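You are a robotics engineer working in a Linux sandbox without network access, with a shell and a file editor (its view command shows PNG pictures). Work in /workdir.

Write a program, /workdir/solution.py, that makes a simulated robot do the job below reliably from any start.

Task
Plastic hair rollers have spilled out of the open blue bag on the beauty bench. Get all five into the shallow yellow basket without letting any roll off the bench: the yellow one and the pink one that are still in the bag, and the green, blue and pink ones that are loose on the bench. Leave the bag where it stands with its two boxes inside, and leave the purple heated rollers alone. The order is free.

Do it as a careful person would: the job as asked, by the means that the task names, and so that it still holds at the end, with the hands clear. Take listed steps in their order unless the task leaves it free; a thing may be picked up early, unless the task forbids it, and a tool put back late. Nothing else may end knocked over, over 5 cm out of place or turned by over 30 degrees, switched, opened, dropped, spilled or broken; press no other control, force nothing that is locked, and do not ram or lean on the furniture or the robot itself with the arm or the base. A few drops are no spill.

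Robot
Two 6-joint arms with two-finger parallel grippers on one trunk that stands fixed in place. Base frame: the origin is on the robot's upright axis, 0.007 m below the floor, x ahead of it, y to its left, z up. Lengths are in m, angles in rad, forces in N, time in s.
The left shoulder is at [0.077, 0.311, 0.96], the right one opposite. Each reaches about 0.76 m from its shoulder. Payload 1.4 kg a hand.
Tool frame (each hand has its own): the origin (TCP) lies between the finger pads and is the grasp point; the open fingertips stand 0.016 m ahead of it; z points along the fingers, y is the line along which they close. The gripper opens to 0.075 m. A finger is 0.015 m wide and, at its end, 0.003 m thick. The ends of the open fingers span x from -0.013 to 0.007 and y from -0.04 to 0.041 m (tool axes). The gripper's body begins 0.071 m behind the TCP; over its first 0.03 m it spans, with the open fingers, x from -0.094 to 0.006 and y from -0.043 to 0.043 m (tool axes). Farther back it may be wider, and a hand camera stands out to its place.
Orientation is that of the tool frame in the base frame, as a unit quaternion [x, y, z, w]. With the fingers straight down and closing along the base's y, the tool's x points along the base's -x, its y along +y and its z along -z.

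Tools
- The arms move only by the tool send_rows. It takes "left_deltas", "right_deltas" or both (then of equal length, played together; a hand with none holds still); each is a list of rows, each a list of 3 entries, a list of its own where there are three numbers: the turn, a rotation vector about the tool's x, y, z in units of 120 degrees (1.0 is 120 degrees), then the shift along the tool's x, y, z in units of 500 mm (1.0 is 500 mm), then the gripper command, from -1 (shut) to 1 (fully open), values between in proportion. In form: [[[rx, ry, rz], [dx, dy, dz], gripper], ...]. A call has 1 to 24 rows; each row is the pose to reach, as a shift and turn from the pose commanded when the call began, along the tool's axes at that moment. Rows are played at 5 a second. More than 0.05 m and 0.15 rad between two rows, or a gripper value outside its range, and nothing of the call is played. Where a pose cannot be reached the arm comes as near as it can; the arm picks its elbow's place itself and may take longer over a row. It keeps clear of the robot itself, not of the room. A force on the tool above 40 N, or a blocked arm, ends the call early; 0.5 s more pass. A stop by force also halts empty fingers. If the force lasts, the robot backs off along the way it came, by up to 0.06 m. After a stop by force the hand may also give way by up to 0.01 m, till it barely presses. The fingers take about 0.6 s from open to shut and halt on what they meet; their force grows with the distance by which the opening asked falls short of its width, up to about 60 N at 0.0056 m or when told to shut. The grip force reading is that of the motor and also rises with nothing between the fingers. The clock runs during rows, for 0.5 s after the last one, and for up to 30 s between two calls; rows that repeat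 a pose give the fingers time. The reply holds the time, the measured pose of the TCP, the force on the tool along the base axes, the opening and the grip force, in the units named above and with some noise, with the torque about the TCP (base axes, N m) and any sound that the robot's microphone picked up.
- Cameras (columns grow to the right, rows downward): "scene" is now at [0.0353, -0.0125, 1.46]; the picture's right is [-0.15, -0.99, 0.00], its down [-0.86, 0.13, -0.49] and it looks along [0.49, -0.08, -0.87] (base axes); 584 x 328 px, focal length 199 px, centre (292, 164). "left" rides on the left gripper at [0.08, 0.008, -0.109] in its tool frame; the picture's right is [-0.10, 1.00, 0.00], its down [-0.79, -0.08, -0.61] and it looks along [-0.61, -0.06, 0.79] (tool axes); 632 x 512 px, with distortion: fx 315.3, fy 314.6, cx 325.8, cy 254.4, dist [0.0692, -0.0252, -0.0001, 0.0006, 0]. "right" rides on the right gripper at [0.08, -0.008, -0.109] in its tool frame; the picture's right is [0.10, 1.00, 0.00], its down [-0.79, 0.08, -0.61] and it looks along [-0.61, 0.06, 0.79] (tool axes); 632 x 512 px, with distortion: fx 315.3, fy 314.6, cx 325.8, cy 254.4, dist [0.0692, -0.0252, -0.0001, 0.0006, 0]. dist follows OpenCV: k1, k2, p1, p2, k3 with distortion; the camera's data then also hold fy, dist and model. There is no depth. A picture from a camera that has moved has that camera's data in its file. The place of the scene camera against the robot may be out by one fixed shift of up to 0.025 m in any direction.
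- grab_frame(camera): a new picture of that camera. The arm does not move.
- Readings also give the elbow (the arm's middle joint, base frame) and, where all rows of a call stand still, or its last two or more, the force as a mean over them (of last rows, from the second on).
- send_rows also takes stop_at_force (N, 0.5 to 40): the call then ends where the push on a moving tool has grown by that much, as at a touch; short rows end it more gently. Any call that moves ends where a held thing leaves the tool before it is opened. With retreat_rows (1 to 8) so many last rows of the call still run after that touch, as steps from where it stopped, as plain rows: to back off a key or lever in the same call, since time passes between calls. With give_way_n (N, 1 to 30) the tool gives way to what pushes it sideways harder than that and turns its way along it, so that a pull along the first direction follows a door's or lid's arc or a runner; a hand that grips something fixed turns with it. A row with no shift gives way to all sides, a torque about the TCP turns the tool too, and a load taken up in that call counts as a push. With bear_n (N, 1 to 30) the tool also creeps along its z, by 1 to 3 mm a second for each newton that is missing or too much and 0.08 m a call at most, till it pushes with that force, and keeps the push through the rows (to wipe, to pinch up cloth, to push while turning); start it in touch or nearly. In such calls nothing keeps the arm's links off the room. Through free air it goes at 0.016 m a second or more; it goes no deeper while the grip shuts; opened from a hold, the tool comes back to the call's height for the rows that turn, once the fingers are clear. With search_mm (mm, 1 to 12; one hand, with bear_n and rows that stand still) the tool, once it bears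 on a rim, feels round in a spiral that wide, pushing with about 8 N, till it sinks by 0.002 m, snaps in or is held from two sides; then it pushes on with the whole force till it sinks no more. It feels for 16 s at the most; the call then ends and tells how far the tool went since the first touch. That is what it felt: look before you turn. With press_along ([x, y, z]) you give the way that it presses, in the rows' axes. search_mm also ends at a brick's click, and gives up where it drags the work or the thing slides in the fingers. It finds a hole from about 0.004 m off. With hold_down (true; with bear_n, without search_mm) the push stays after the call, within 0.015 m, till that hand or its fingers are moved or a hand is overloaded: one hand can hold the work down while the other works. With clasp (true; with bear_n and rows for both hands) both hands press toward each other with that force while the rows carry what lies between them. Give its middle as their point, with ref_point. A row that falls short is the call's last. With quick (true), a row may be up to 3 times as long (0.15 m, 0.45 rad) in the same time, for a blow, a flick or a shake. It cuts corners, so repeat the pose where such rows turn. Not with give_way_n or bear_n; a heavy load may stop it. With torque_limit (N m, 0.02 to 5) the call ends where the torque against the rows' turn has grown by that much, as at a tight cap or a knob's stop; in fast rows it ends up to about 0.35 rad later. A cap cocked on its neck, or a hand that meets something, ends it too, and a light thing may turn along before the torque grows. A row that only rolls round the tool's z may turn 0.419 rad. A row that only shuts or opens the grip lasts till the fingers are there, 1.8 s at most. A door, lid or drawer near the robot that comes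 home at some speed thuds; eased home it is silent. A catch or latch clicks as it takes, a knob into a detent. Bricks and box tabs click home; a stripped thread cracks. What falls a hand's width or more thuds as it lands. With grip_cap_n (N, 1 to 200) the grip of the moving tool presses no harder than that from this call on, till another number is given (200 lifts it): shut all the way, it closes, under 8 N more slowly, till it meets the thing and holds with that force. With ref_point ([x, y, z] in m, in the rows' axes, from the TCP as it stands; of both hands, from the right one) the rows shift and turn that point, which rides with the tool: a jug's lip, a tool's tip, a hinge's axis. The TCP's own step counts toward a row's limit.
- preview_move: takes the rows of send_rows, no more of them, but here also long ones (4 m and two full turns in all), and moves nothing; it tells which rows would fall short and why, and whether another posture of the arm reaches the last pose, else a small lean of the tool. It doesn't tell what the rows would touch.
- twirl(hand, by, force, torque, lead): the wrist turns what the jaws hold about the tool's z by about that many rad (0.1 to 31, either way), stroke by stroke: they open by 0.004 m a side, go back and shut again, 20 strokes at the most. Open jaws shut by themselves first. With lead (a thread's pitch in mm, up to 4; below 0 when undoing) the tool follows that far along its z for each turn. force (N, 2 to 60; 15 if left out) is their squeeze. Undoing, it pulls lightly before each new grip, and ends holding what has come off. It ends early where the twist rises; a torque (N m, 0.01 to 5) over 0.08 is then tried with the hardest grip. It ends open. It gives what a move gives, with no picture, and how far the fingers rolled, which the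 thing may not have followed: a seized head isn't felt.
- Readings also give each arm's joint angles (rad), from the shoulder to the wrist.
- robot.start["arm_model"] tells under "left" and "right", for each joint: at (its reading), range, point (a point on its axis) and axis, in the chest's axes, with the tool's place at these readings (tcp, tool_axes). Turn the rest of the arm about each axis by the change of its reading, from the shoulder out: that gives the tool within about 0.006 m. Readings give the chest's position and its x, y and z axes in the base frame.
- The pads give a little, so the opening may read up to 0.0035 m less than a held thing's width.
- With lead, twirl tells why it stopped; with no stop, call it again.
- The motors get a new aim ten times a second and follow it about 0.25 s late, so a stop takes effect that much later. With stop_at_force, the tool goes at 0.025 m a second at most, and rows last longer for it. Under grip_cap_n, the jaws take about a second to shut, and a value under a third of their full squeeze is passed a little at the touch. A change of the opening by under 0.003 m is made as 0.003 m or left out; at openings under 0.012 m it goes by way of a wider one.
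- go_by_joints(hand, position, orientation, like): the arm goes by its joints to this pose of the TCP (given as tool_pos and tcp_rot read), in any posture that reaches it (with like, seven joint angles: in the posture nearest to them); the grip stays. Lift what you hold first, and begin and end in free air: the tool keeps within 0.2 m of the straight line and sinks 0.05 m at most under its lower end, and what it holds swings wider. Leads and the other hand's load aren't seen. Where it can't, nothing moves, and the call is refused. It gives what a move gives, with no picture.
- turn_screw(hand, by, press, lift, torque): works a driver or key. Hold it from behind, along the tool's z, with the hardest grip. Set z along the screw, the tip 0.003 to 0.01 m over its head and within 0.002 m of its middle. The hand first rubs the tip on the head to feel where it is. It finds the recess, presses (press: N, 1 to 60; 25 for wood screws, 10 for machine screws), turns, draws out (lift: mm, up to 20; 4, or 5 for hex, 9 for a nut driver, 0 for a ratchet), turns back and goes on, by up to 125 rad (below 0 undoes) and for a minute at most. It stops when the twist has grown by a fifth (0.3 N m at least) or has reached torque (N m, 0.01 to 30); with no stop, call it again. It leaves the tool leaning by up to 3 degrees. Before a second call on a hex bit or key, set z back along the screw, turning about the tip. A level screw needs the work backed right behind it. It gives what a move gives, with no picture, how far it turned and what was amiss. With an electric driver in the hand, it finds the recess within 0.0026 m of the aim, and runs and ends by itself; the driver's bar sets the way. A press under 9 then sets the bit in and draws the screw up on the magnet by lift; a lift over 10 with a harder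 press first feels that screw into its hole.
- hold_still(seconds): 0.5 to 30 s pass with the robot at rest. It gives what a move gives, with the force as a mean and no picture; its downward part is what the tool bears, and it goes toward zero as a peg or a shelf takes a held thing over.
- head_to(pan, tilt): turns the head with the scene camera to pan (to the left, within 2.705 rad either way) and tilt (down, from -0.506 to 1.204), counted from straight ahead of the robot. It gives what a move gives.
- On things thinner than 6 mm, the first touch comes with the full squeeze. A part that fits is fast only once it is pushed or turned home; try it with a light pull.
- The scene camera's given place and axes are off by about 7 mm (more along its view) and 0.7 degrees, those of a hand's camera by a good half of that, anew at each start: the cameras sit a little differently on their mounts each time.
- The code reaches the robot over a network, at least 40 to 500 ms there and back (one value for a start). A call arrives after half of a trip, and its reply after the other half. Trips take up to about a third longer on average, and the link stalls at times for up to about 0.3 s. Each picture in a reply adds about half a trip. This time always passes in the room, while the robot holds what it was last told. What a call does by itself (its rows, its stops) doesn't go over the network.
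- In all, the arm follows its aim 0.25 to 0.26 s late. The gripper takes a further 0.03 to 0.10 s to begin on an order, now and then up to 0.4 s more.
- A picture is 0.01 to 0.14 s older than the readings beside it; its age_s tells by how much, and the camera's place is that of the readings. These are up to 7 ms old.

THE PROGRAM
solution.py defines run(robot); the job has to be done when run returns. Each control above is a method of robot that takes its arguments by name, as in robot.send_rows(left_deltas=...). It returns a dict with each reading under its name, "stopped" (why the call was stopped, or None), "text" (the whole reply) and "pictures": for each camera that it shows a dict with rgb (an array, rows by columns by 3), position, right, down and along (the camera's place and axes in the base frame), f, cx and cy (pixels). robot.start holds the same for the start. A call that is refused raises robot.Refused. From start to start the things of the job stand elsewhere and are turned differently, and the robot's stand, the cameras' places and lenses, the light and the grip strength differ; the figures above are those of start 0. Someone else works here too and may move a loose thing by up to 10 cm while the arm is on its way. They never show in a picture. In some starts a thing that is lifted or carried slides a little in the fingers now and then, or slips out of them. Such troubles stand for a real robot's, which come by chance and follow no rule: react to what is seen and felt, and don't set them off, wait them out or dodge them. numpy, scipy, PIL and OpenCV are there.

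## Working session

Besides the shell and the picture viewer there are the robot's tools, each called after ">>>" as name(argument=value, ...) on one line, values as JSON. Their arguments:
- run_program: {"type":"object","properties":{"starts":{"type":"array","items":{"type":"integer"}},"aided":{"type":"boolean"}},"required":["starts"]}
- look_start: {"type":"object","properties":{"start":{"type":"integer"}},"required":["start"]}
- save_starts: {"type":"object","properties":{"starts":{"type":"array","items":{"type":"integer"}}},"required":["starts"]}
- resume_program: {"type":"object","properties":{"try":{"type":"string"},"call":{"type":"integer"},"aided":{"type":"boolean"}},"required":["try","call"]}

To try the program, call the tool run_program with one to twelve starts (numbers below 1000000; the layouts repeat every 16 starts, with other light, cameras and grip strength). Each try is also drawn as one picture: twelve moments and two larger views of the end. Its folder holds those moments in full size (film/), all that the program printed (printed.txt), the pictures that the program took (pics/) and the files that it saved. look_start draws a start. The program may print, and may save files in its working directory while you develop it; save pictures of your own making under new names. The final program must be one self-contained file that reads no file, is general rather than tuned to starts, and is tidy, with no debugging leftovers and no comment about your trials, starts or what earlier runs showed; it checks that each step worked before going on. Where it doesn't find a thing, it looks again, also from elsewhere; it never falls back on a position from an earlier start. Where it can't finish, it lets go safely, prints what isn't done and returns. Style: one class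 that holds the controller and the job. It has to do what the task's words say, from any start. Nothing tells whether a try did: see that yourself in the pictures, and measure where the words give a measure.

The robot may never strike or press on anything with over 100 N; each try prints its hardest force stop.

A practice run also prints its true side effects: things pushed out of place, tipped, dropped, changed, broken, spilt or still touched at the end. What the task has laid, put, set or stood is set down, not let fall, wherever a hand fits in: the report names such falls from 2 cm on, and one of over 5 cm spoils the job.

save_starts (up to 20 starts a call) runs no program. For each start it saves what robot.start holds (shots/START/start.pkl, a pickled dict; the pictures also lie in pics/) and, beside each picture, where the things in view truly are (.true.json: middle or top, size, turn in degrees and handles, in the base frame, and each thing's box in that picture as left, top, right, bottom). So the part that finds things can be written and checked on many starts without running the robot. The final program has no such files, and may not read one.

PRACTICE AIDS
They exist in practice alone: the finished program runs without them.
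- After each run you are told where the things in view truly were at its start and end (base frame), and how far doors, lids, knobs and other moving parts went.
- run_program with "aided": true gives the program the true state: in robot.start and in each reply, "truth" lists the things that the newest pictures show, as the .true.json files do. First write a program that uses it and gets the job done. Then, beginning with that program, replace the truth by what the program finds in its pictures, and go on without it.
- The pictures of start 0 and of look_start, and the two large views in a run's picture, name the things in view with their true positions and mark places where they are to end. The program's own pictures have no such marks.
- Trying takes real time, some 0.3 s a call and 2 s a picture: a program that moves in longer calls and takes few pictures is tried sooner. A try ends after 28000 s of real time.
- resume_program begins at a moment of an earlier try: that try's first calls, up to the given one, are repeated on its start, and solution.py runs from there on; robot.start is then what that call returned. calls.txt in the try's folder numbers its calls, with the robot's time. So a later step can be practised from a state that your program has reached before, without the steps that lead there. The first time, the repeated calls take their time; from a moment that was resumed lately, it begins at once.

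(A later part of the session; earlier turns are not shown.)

```bash
cd /workdir && for s in 8 3; do echo "=== $s"; grep -vE "follow|set_jaws|find_fing" runs/008_start$s/trace.txt | cut -c1-190; done
```

```text
=== 8
[4 t8.8 cpu2.0] look_over_bench True basket:0.94 bag:0.79 pink:0.97 yellow:0.89 green:1.00 blue:0.87 pink:0.91 bench 0.7875
      basket [656.6, 17.7, -0.0] az1.00 err[24.6, -19.3]
      bag [641.1, -253.0, 0.0] az1.00
      pink roller from the b [631.4, -155.4, 106.0] az1.00 err[17.4, -16.4, 9.4]
      yellow roller from the [646.4, -355.6, 106.1] az1.00 err[32.4, -24.6, -6.4]
      green roller from the  [583.2, 236.6, 30.0] az1.00 err[25.2, -18.4, 1.5]
      blue roller from the b [699.2, 179.6, 30.0] az1.00 err[25.2, -18.4, 1.5]
      pink roller from the b [621.6, 169.7, 30.0] az1.00 err[25.6, -18.3, 1.5]
[4 t8.8 cpu0.2] choose_grasp == pink roller from the bag right head -22 tilt 46 open 0.064 off [1.9, -0.7, 14.0] room 13.8
[6 t16.4 cpu0.1] look right True basket [648.4, 30.0, 0.0] az1.00 err[16.4, -7.0] | basket:0.77 bag:0.76 pink:1.00 green:1.00 blue:0.93 pink:0.78 bench 0.7843
[6 t16.4 cpu0.2] fetch pink roller from the bag False
[6 t16.4 cpu0.3] choose_grasp == pink roller from the bag right head -33 tilt 46 open 0.064 off [1.7, -1.1, 14.0] room 13.9
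[8 t20.0 cpu0.2] look right True pink roller from the b [628.8, -146.5, 97.6] az1.00 err[14.8, -7.5, 0.6] | pink:1.00 basket:0.96 bag:0.71 bench 0.7870
[10 t22.6 cpu0.2] look right True pink roller from the b [628.6, -146.9, 97.0] az1.00 err[14.6, -7.9, 2.0] | pink:0.96 basket:1.00 bench 0.7890
[13 t29.0 cpu0.1] choose_spot [-43.2, -12.3, 4.0] head 26 tilt 52 room 17.3
FAULT drop pink roller from the bag [636.0, -117.9, 142.7]
[19 t39.8 cpu0.3] seek_roller True pink roller from the b [626.7, 48.8, 20.0] az0.00 err[15.7, -8.2, 3.6]
[19 t39.8 cpu0.4] look right True pink roller from the b [626.7, 48.8, 20.0] az0.00 err[15.7, -8.2, 3.6] | basket:0.77 bag:0.84 yellow:0.93 green:1.00 blue:0.77 pink:0.75 pink:0.95 bench 0.7
[19 t39.8 cpu0.5] look_after_fall None
[19 t39.8 cpu1.0] fetch pink roller from the bag True
[19 t39.8 cpu0.2] choose_grasp == yellow roller from the bag right head 32 tilt 42 open 0.064 off [1.7, 1.0, 14.0] room 20.5
[21 t43.7 cpu0.1] look right True yellow roller from the [625.4, -338.3, 112.9] az1.00 err[13.4, -6.3, -0.1] | yellow:1.00 basket:0.63 bag:0.81 pink:0.60 blue:0.93 pink:0.92 bench 0.7869
[23 t46.3 cpu0.2] look right True yellow roller from the [625.9, -338.7, 112.3] az1.00 err[13.9, -6.7, 0.0] | yellow:0.85 bag:0.71 bench 0.7878
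[26 t52.7 cpu0.1] choose_spot [-57.6, 12.3, 4.0] head 10 tilt 48 room 12.2
FAULT drop yellow roller from the bag [609.3, -236.7, 226.0]
[32 t63.1 cpu0.3] seek_roller True yellow roller from the [785.9, -219.8, 30.0] az1.00 err[105.9, 1.2, -57.7]
[32 t63.1 cpu0.4] look right True yellow roller from the [785.9, -219.8, 30.0] az1.00 err[105.9, 1.2, -57.7] | basket:0.84 bag:0.85 pink:0.96 blue:0.95 pink:0.78 yellow:0.68 bench 0.7873
[32 t63.1 cpu0.4] look_after_fall None
[32 t63.1 cpu1.1] fetch yellow roller from the bag False
[32 t63.1 cpu0.0] choose_grasp == yellow roller from the bag None
[32 t63.1 cpu0.5] choose_grasp == green roller from the bench left head -54 tilt 50 open 0.064 off [1.2, -1.6, 14.0] room 21.9
[35 t73.5 cpu0.2] look left True basket [642.7, 34.0, -0.1] az1.00 err[10.7, -3.0] | basket:1.00 bag:0.67 pink:0.97 green:1.00 blue:0.98 pink:0.95 bench 0.7847
[35 t73.5 cpu0.3] fetch green roller from the bench False
[35 t73.5 cpu0.0] choose_grasp == yellow roller from the bag None
[35 t73.5 cpu0.5] choose_grasp == green roller from the bench left head -53 tilt 46 open 0.064 off [1.2, -1.6, 14.0] room 23.2
[37 t77.1 cpu0.2] look left True green roller from the  [563.4, 253.9, 30.0] az1.00 err[5.4, -1.1, -0.5] | green:1.00 basket:0.81 bag:0.61 pink:0.78 blue:1.00 pink:0.89 bench 0.7855
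[39 t79.9 cpu0.3] look left True green roller from the  [562.6, 254.4, 29.9] az1.00 err[4.6, -0.6, 0.3] | green:0.98 bag:0.73 blue:0.59 basket:0.60 bench 0.7863
[43 t87.2 cpu0.1] choose_spot [-28.8, -12.3, 4.0] head -26 tilt 46 room 22.7
[45 t91.2 cpu0.0] check_hold None [11.9, -0.2, 9.1] axis [-0. -0.  1.]
[45 t91.2 cpu0.2] look left True basket [636.0, 36.5, -0.2] az1.00 err[4.0, -0.5] | basket:0.94 bench 0.7862
[51 t99.4 cpu0.2] look left True green roller from the  [648.5, 9.1, 35.0] az1.00 err[3.5, -1.9, 1.2] | green:0.99 basket:0.92 bench 0.7862
[51 t99.4 cpu1.1] fetch green roller from the bench True
[51 t99.4 cpu0.0] choose_grasp == yellow roller from the bag None
[51 t99.4 cpu0.4] choose_grasp == pink roller from the bench left head -72 tilt 42 open 0.064 off [0.6, -1.9, 14.0] room 13.1
FAULT move pink roller from the bench [-64.7, 7.2, 0.0]
[53 t103.3 cpu0.1] seek_roller True pink roller from the b [601.0, 186.5, 30.1] az1.00 err[5.0, -1.5, -0.0]
[53 t103.3 cpu0.4] look left True pink roller from the b [601.0, 186.5, 30.1] az1.00 err[5.0, -1.5, -0.0] | basket:0.59 pink:0.84 green:0.96 blue:1.00 pink:1.00 bench 0.7858
[53 t103.3 cpu0.4] fetch pink roller from the bench False
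[53 t103.3 cpu0.0] choose_grasp == yellow roller from the bag None
[53 t103.3 cpu0.4] choose_grasp == pink roller from the bench left head -72 tilt 46 open 0.064 off [0.6, -1.9, 14.0] room 13.7
[55 t105.8 cpu0.1] seek_roller True yellow roller from the [685.7, -185.7, 100.1] az0.01 err[5.7, 35.3, 11.1]
[55 t105.8 cpu0.3] look left True pink roller from the b [600.7, 186.5, 30.0] az1.00 err[4.7, -1.5, -0.0] | pink:0.99 basket:0.78 pink:0.88 green:0.92 blue:1.00 yellow:0.94 bench 0.7860
[57 t108.5 cpu0.3] look left True pink roller from the b [600.7, 186.2, 29.7] az1.00 err[4.7, -1.8, -0.1] | pink:0.97 bag:1.00 yellow:0.72 blue:0.96 bench 0.7862
FAULT basket [-37.1, -0.7, 0.0]
[60 t115.0 cpu0.4] choose_spot [57.6, -24.7, 4.0] head 10 tilt 46 room 13.3
[62 t120.1 cpu0.0] check_hold None [8.8, 0.1, 6.6] axis [-0.01  0.01  1.  ]
[62 t120.1 cpu0.1] seek_roller True green roller from the  [649.5, 10.1, 34.1] az1.00 err[4.5, -0.9, 0.5]
[62 t120.1 cpu0.4] look left False basket [598.2, 35.2, -0.0] az1.00 err[-33.8, -1.8] | blue:0.70 green:0.84 bench 0.7864
[64 t123.4 cpu0.0] check_hold None [8.9, 0.1, 6.5] axis [ 0.32 -0.12  0.94]
[64 t123.4 cpu0.1] seek_vessel True basket [635.7, 35.9, 0.0] az1.00 err[3.7, -1.1]
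[64 t123.4 cpu0.5] look left True basket [635.7, 35.9, 0.0] az1.00 err[3.7, -1.1] | bag:0.72 blue:1.00 basket:1.00 bench 0.7862
[64 t123.4 cpu0.1] choose_spot [57.6, -24.7, 4.0] head 11 tilt 46 room 13.8
[66 t127.2 cpu0.0] check_hold None [10.2, 0.1, 8.2] axis [-0.    0.01  1.  ]
[66 t127.2 cpu0.3] look left True basket [635.5, 35.7, -0.0] az1.00 err[3.5, -1.3] | basket:1.00 blue:0.86 bench 0.7859
[72 t135.7 cpu0.3] look left True pink roller from the b [661.5, 94.5, 33.6] az1.00 err[2.5, -0.5, -0.5] | pink:0.99 basket:0.93 blue:0.79 bench 0.7859
[72 t135.7 cpu2.6] fetch pink roller from the bench True
[72 t135.7 cpu0.0] choose_grasp == yellow roller from the bag None
[72 t135.7 cpu0.2] choose_grasp == blue roller from the bench left head -9 tilt 42 open 0.054 off [2.0, -0.3, 14.0] room 15.5
[74 t138.3 cpu0.3] look left True blue roller from the b [676.7, 196.9, 30.1] az1.00 err[2.7, -1.1, -0.2] | blue:0.97 basket:0.77 pink:0.92 pink:0.97 bench 0.7857
[77 t142.1 cpu0.2] look left True blue roller from the b [676.7, 196.9, 30.1] az1.00 err[2.7, -1.1, -0.0] | blue:0.93 basket:0.81 pink:0.97 bench 0.7859
[80 t147.9 cpu0.2] choose_spot [0.0, -12.3, 4.0] head -9 tilt 48 room 10.2
[82 t151.3 cpu0.0] check_hold None [8.1, -0.3, 7.1] axis [-0.1   0.02  0.99]
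[82 t151.3 cpu0.3] look left True basket [636.7, 36.4, -0.1] az1.00 err[4.7, -0.6] | basket:0.94 bag:0.67 green:0.70 pink:0.96 bench 0.7860
[82 t151.3 cpu0.1] choose_spot [57.6, 37.0, 4.0] head -21 tilt 42 room 6.2
[84 t153.4 cpu0.0] check_hold None [8.3, -0.2, 6.5] axis [ 0.01 -0.    1.  ]
[84 t153.4 cpu0.3] look left True basket [637.1, 36.6, -0.1] az1.00 err[5.1, -0.4] | basket:0.91 pink:0.94 green:0.98 pink:1.00 bench 0.7860
[89 t160.8 cpu0.2] look left True blue roller from the b [598.7, 93.9, 33.6] az1.00 err[6.7, -2.1, -0.3] | blue:0.94 basket:0.87 pink:0.91 green:0.99 pink:1.00 bench 0.7861
[89 t160.8 cpu1.6] fetch blue roller from the bench True
[89 t160.8 cpu0.0] choose_grasp == yellow roller from the bag None
[92 t168.0 cpu0.1] seek_roller True yellow roller from the [751.5, -253.8, 16.0] az0.00 err[71.5, -32.8, -73.0]
[92 t168.0 cpu0.3] look_over_bench True basket:0.93 bag:0.80 pink:0.82 green:0.99 blue:0.86 pink:0.94 yellow:0.75 bench 0.7860
      basket [637.5, 36.6, -0.2] az1.00 err[5.5, -0.4]
      bag [622.7, -234.9, 0.3] az1.00
      pink roller from the b [616.7, 55.5, 19.0] az-0.00 err[5.7, -1.5, -0.1]
      yellow roller from the [751.5, -253.8, 16.0] az0.00 err[71.5, -32.8, -73.0]
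      green roller from the  [652.8, 8.9, 33.6] az1.00 err[7.8, -2.1, -0.5]
      blue roller from the b [598.4, 94.0, 33.8] az1.00 err[6.4, -2.0, -0.3]
      pink roller from the b [664.8, 94.4, 33.7] az1.00 err[5.8, -0.6, -0.4]
[92 t168.0 cpu0.0] choose_grasp == yellow roller from the bag None
[94 t169.8 cpu0.2] look_over_bench True basket:0.89 bag:0.80 pink:0.87 yellow:0.76 green:0.97 blue:0.87 pink:0.95 bench 0.7859
      basket [637.8, 36.3, -0.2] az1.00 err[5.8, -0.7]
      bag [622.9, -235.0, 0.3] az1.00
      pink roller from the b [616.5, 55.8, 19.5] az-0.00 err[5.5, -1.2, 0.4]
      yellow roller from the [750.8, -255.5, 16.0] az0.00 err[70.8, -34.5, -73.1]
      green roller from the  [652.5, 9.2, 33.8] az1.00 err[7.5, -1.8, -0.3]
      blue roller from the b [598.4, 94.0, 33.9] az1.00 err[6.4, -2.0, -0.2]
      pink roller from the b [664.9, 94.4, 33.7] az1.00 err[5.9, -0.6, -0.3]
[96 t174.8 cpu0.1] seek_roller True yellow roller from the [682.9, -223.6, 96.2] az0.00 err[2.9, -2.6, 7.1]
[96 t174.8 cpu0.3] look right True yellow roller from the [682.9, -223.6, 96.2] az0.00 err[2.9, -2.6, 7.1] | basket:1.00 bag:0.79 pink:0.67 green:1.00 yellow:0.88 bench 0.7859
[96 t174.8 cpu0.4] search yellow roller from the bag True
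[96 t174.8 cpu0.0] choose_grasp == yellow roller from the bag None
[99 t181.5 cpu0.2] look_over_bench True basket:0.94 bag:0.82 pink:0.89 yellow:0.62 green:0.99 blue:0.87 pink:0.93 bench 0.7858
      basket [637.9, 36.2, -0.2] az1.00 err[5.9, -0.8]
      bag [623.1, -235.0, 0.3] az1.00
      pink roller from the b [616.6, 55.8, 19.4] az0.00 err[5.6, -1.2, 0.2]
      yellow roller from the [688.9, -221.8, 90.7] az0.00 err[8.9, -0.8, 1.5]
      green roller from the  [651.9, 9.5, 34.1] az1.00 err[6.9, -1.5, -0.1]
      blue roller from the b [598.2, 94.0, 34.0] az1.00 err[6.2, -2.0, -0.2]
      pink roller from the b [664.9, 94.4, 33.7] az1.00 err[5.9, -0.6, -0.4]
[101 t186.5 cpu0.1] look right True yellow roller from the [689.1, -221.8, 91.6] az0.00 err[9.1, -0.8, 2.4] | yellow:0.83 basket:0.92 bag:0.86 pink:0.85 green:1.00 blue:0.86 pink:0.69 bench 
[101 t186.5 cpu0.2] search yellow roller from the bag True
[101 t186.5 cpu0.0] choose_grasp == yellow roller from the bag None
Not seen in the basket: yellow roller from the bag
=== 3
[4 t9.9 cpu2.2] look_over_bench True basket:0.96 bag:0.79 pink:1.00 yellow:0.83 green:0.98 blue:0.98 pink:0.93 bench 0.7904
      basket [440.1, 29.1, -0.0] az1.00 err[8.1, -20.9]
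      bag [506.8, -243.6, 0.0] az1.00
      pink roller from the b [496.6, -146.4, 105.7] az1.00 err[0.6, -18.4, 24.1]
      yellow roller from the [510.2, -345.6, 106.0] az1.00 err[13.2, -25.6, 8.3]
      green roller from the  [388.0, 203.8, 30.0] az1.00 err[7.0, -19.2, 16.3]
      blue roller from the b [551.2, 341.7, 30.0] az1.00 err[10.2, -18.3, 16.3]
      pink roller from the b [480.7, 216.7, 30.0] az1.00 err[8.7, -19.3, 16.3]
[4 t9.9 cpu0.8] choose_grasp == pink roller from the bag right head -17 tilt 38 open 0.064 off [1.9, -0.6, 14.0] room 14.4
[6 t17.4 cpu0.2] look right True basket [434.2, 36.6, 0.0] az1.00 err[2.2, -13.4] | basket:0.91 bag:0.85 pink:1.00 green:1.00 blue:0.92 pink:1.00 bench 0.7811
[6 t17.4 cpu0.2] fetch pink roller from the bag False
[6 t17.4 cpu0.9] choose_grasp == pink roller from the bag right head -28 tilt 38 open 0.064 off [1.8, -1.0, 14.0] room 14.0
[8 t21.9 cpu0.2] look right True pink roller from the b [494.1, -138.7, 99.3] az1.00 err[-1.9, -10.7, 9.3] | pink:0.99 bag:0.69 bench 0.7820
[10 t24.5 cpu0.2] look right True pink roller from the b [495.1, -137.8, 98.2] az1.00 err[-0.9, -9.8, 7.8] | pink:0.97 bag:0.56 bench 0.7816
[14 t31.6 cpu1.1] choose_spot [57.6, -12.3, 4.0] head 61 tilt 38 room 16.9
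FAULT drop pink roller from the bag [475.8, -31.5, 144.0]
   NOTE 16 heard: thud
   SOUND 16 thud
[21 t44.3 cpu0.5] seek_roller True pink roller from the b [447.8, -4.6, 19.9] az-0.00 err[0.8, -10.6, 9.4]
[21 t44.3 cpu0.6] look right True pink roller from the b [447.8, -4.6, 19.9] az-0.00 err[0.8, -10.6, 9.4] | basket:0.89 bag:0.77 green:1.00 pink:1.00 pink:1.00 bench 0.7824
[21 t44.3 cpu0.6] look_after_fall None
[21 t44.3 cpu2.2] fetch pink roller from the bag True
[21 t44.3 cpu0.7] choose_grasp == yellow roller from the bag right head 44 tilt 34 open 0.064 off [1.5, 1.4, 14.0] room 18.7
[23 t49.1 cpu0.1] look right True yellow roller from the [493.8, -329.5, 113.3] az1.00 err[-3.2, -9.5, 4.6] | yellow:0.99 basket:0.82 bag:0.79 pink:0.89 green:0.92 blue:1.00 pink:0.86 bench 
[23 t49.1 cpu0.1] fetch yellow roller from the bag False
[23 t49.1 cpu0.6] choose_grasp == yellow roller from the bag right head 32 tilt 34 open 0.064 off [1.7, 1.1, 14.0] room 17.7
[25 t51.3 cpu0.1] look right True yellow roller from the [493.6, -328.6, 113.2] az1.00 err[-3.4, -8.6, 4.6] | yellow:0.99 basket:0.79 bag:0.83 pink:0.86 blue:1.00 pink:0.86 bench 0.7793
[27 t53.8 cpu0.3] look right True yellow roller from the [493.5, -328.6, 112.8] az1.00 err[-3.5, -8.6, 4.6] | yellow:0.80 bag:0.70 bench 0.7798
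FAULT basket [-3.0, -29.9, 0.0]
[29 t58.9 cpu0.9] choose_spot [-57.6, 24.7, 4.0] head 37 tilt 34 room 14.6
FAULT drop yellow roller from the bag [432.4, -139.0, 243.3]
   NOTE 31 heard: thud
   SOUND 31 thud
[36 t72.7 cpu0.3] seek_roller True yellow roller from the [480.4, -144.2, 86.0] az-0.00 err[-4.6, -10.2, 7.9]
[36 t72.7 cpu0.1] seek_roller True pink roller from the b [444.7, -3.6, 19.9] az0.00 err[-2.3, -9.6, 5.7]
[36 t72.7 cpu0.5] look right True yellow roller from the [480.4, -144.2, 86.3] az-0.00 err[-4.6, -10.2, 8.1] | bag:0.86 green:0.89 pink:1.00 yellow:0.86 pink:1.00 bench 0.7788
[36 t72.7 cpu0.5] look_after_fall None
[36 t72.7 cpu2.1] fetch yellow roller from the bag False
[36 t72.7 cpu0.3] choose_grasp == yellow roller from the bag None
[36 t72.7 cpu1.0] choose_grasp == green roller from the bench left head -15 tilt 34 open 0.064 off [2.0, -0.5, 14.0] room 26.8
[39 t83.4 cpu0.1] seek_vessel True basket [433.1, 44.2, 0.0] az1.00 err[1.1, -5.8]
[39 t83.4 cpu0.2] look left True basket [433.1, 44.2, 0.0] az1.00 err[1.1, -5.8] | bag:0.65 pink:1.00 yellow:0.98 green:0.67 pink:1.00 basket:0.99 bench 0.7771
[39 t83.4 cpu0.2] fetch green roller from the bench False
[39 t83.4 cpu0.3] choose_grasp == yellow roller from the bag None
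[39 t83.4 cpu1.0] choose_grasp == green roller from the bench left head -14 tilt 34 open 0.064 off [2.0, -0.5, 14.0] room 20.0
FAULT move green roller from the bench [-71.1, 22.4, 0.0]
[41 t87.7 cpu0.1] seek_roller True green roller from the  [385.7, 217.4, 30.0] az1.00 err[4.7, -5.6, 2.0]
[41 t87.7 cpu0.3] look left True green roller from the  [385.7, 217.4, 30.0] az1.00 err[4.7, -5.6, 2.0] | basket:0.84 yellow:0.88 blue:1.00 pink:1.00 green:1.00 bench 0.7760
[41 t87.7 cpu0.3] fetch green roller from the bench False
[41 t87.7 cpu0.3] choose_grasp == yellow roller from the bag None
[41 t87.7 cpu1.0] choose_grasp == green roller from the bench left head -14 tilt 34 open 0.064 off [1.9, -0.5, 14.0] room 20.7
[43 t91.1 cpu0.1] look left True green roller from the  [387.9, 227.5, 30.1] az1.00 err[6.9, 4.5, 2.0] | green:1.00 basket:0.94 bag:0.76 pink:1.00 yellow:0.84 blue:1.00 pink:0.99 bench 0.775
[46 t94.5 cpu0.1] look left True green roller from the  [386.7, 228.5, 29.9] az1.00 err[5.7, 5.5, 1.6] | green:0.97 basket:0.91 bag:0.62 pink:0.85 yellow:0.55 blue:1.00 pink:0.78 bench 0.775
[50 t101.4 cpu0.8] choose_spot [0.0, -37.0, 4.0] head -1 tilt 34 room 13.5
[52 t105.1 cpu0.0] check_hold None [7.3, 0.2, 10.2] axis [0.   0.01 1.  ]
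[52 t105.1 cpu0.1] look left True basket [436.3, 56.0, 0.0] az1.00 err[4.3, 6.0] | basket:1.00 bag:0.70 pink:0.84 yellow:0.62 bench 0.7757
[57 t112.1 cpu0.1] look left True green roller from the  [474.2, 53.4, 35.1] az1.00 err[3.2, 7.4, 2.8] | green:0.97 basket:0.94 bag:0.62 pink:0.91 yellow:0.60 bench 0.7757
[57 t112.1 cpu1.5] fetch green roller from the bench True
[57 t112.1 cpu0.3] choose_grasp == yellow roller from the bag None
[57 t112.1 cpu0.5] choose_grasp == pink roller from the bench left head -8 tilt 34 open 0.064 off [2.0, -0.3, 14.0] room 25.9
[59 t115.6 cpu0.1] look left True pink roller from the b [477.7, 242.6, 29.6] az1.00 err[5.7, 6.6, 1.3] | pink:1.00 basket:0.88 green:0.94 blue:0.99 bench 0.7757
[61 t117.9 cpu0.2] look left True pink roller from the b [477.5, 242.6, 29.7] az1.00 err[5.5, 6.6, 1.4] | pink:0.95 basket:0.85 blue:0.99 bench 0.7757
[63 t122.9 cpu0.6] choose_spot [14.4, 37.0, 4.0] head -19 tilt 34 room 15.8
[65 t126.7 cpu0.0] check_hold None [13.3, 0.7, 8.8] axis [0.01 0.01 1.  ]
[65 t126.7 cpu0.1] look left True basket [435.6, 56.7, 0.1] az1.00 err[3.6, 6.7] | basket:0.82 pink:0.94 yellow:0.65 bench 0.7756
[70 t133.5 cpu0.1] look left True pink roller from the b [400.4, 73.9, 35.5] az1.00 err[3.4, 6.9, 3.1] | pink:0.82 basket:0.85 pink:0.96 yellow:0.68 green:0.93 bench 0.7756
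[70 t133.5 cpu1.2] fetch pink roller from the bench True
[70 t133.5 cpu0.3] choose_grasp == yellow roller from the bag None
[70 t133.5 cpu0.5] choose_grasp == blue roller from the bench left head 8 tilt 34 open 0.064 off [2.0, 0.3, 14.0] room 28.0
[72 t138.1 cpu0.1] look left True blue roller from the b [546.3, 367.6, 29.9] az1.00 err[5.3, 7.6, 1.3] | blue:1.00 bench 0.7754
[74 t140.4 cpu0.1] look left True blue roller from the b [546.3, 367.6, 29.9] az1.00 err[5.3, 7.6, 1.2] | blue:0.96 bench 0.7753
[77 t146.9 cpu0.4] choose_spot [57.6, -12.3, 4.0] head -56 tilt 34 room 15.4
[79 t150.9 cpu0.0] check_hold None [12.7, 0.7, 8.5] axis [-0. -0.  1.]
[79 t150.9 cpu0.3] look left True basket [435.6, 56.6, 0.0] az1.00 err[3.6, 6.6] | basket:0.84 bag:0.71 pink:0.66 yellow:0.87 bench 0.7752
[84 t158.1 cpu0.2] look left True blue roller from the b [452.4, 111.1, 34.3] az1.00 err[4.4, 6.1, 1.5] | blue:0.97 basket:0.86 bag:0.68 pink:0.73 green:0.94 pink:0.68 bench 0.7753
[84 t158.1 cpu1.1] fetch blue roller from the bench True
[84 t158.1 cpu0.3] choose_grasp == yellow roller from the bag None
[86 t163.7 cpu0.2] look_over_bench True basket:0.93 bag:0.85 pink:0.95 yellow:1.00 green:1.00 blue:0.72 pink:0.97 bench 0.7751
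      basket [435.9, 56.8, -0.1] az1.00 err[3.9, 6.8]
      bag [501.4, -216.2, 0.1] az1.00
      pink roller from the b [450.6, 12.3, 19.1] az0.00 err[3.6, 6.3, 1.2]
      yellow roller from the [488.2, -128.0, 83.7] az-0.01 err[3.2, 6.0, 1.9]
      green roller from the  [475.0, 52.9, 34.2] az1.00 err[4.0, 6.9, 1.3]
      blue roller from the b [452.2, 111.8, 35.0] az1.00 err[4.2, 6.8, 2.1]
      pink roller from the b [400.3, 73.9, 35.2] az1.00 err[3.3, 6.9, 2.3]
[86 t163.7 cpu0.3] choose_grasp == yellow roller from the bag None
[88 t165.7 cpu0.2] look_over_bench True basket:0.90 bag:0.85 pink:0.95 yellow:1.00 green:1.00 blue:0.85 pink:1.00 bench 0.7750
      basket [435.9, 56.7, -0.1] az1.00 err[3.9, 6.7]
      bag [501.3, -216.2, 0.1] az1.00
      pink roller from the b [450.8, 12.1, 19.1] az0.00 err[3.8, 6.1, 1.1]
      yellow roller from the [488.1, -127.8, 83.8] az-0.01 err[3.1, 6.2, 1.8]
      green roller from the  [475.1, 52.7, 34.2] az1.00 err[4.1, 6.7, 1.2]
      blue roller from the b [452.1, 112.1, 35.3] az1.00 err[4.1, 7.1, 2.3]
      pink roller from the b [400.2, 73.9, 35.2] az1.00 err[3.2, 6.9, 2.2]
[90 t170.4 cpu0.1] look right True yellow roller from the [488.4, -127.9, 83.8] az-0.01 err[3.4, 6.1, 1.8] | yellow:0.78 basket:0.82 bag:0.86 pink:0.96 green:0.98 blue:1.00 pink:0.97 bench 0
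[90 t170.4 cpu0.2] search yellow roller from the bag True
[90 t170.4 cpu0.3] choose_grasp == yellow roller from the bag None
[93 t177.0 cpu0.2] look_over_bench True basket:0.97 bag:0.83 pink:0.94 yellow:1.00 green:1.00 blue:0.97 pink:0.92 bench 0.7750
      basket [436.2, 56.4, -0.1] az1.00 err[4.2, 6.4]
      bag [501.3, -216.3, 0.2] az1.00
      pink roller from the b [450.7, 12.3, 19.3] az0.00 err[3.7, 6.3, 1.3]
      yellow roller from the [488.4, -127.9, 83.8] az-0.01 err[3.4, 6.1, 1.8]
      green roller from the  [475.2, 52.7, 34.2] az1.00 err[4.2, 6.7, 1.2]
      blue roller from the b [452.0, 112.0, 35.2] az1.00 err[4.0, 7.0, 2.2]
      pink roller from the b [400.1, 74.0, 35.4] az1.00 err[3.1, 7.0, 2.4]
[95 t182.0 cpu0.1] look right True yellow roller from the [488.5, -127.9, 83.8] az-0.01 err[3.5, 6.1, 1.9] | yellow:0.83 basket:0.81 bag:0.86 pink:0.93 green:0.99 blue:1.00 pink:0.97 bench 0
[95 t182.0 cpu0.1] search yellow roller from the bag True
[95 t182.0 cpu0.3] choose_grasp == yellow roller from the bag None
Not seen in the basket: yellow roller from the bag
```

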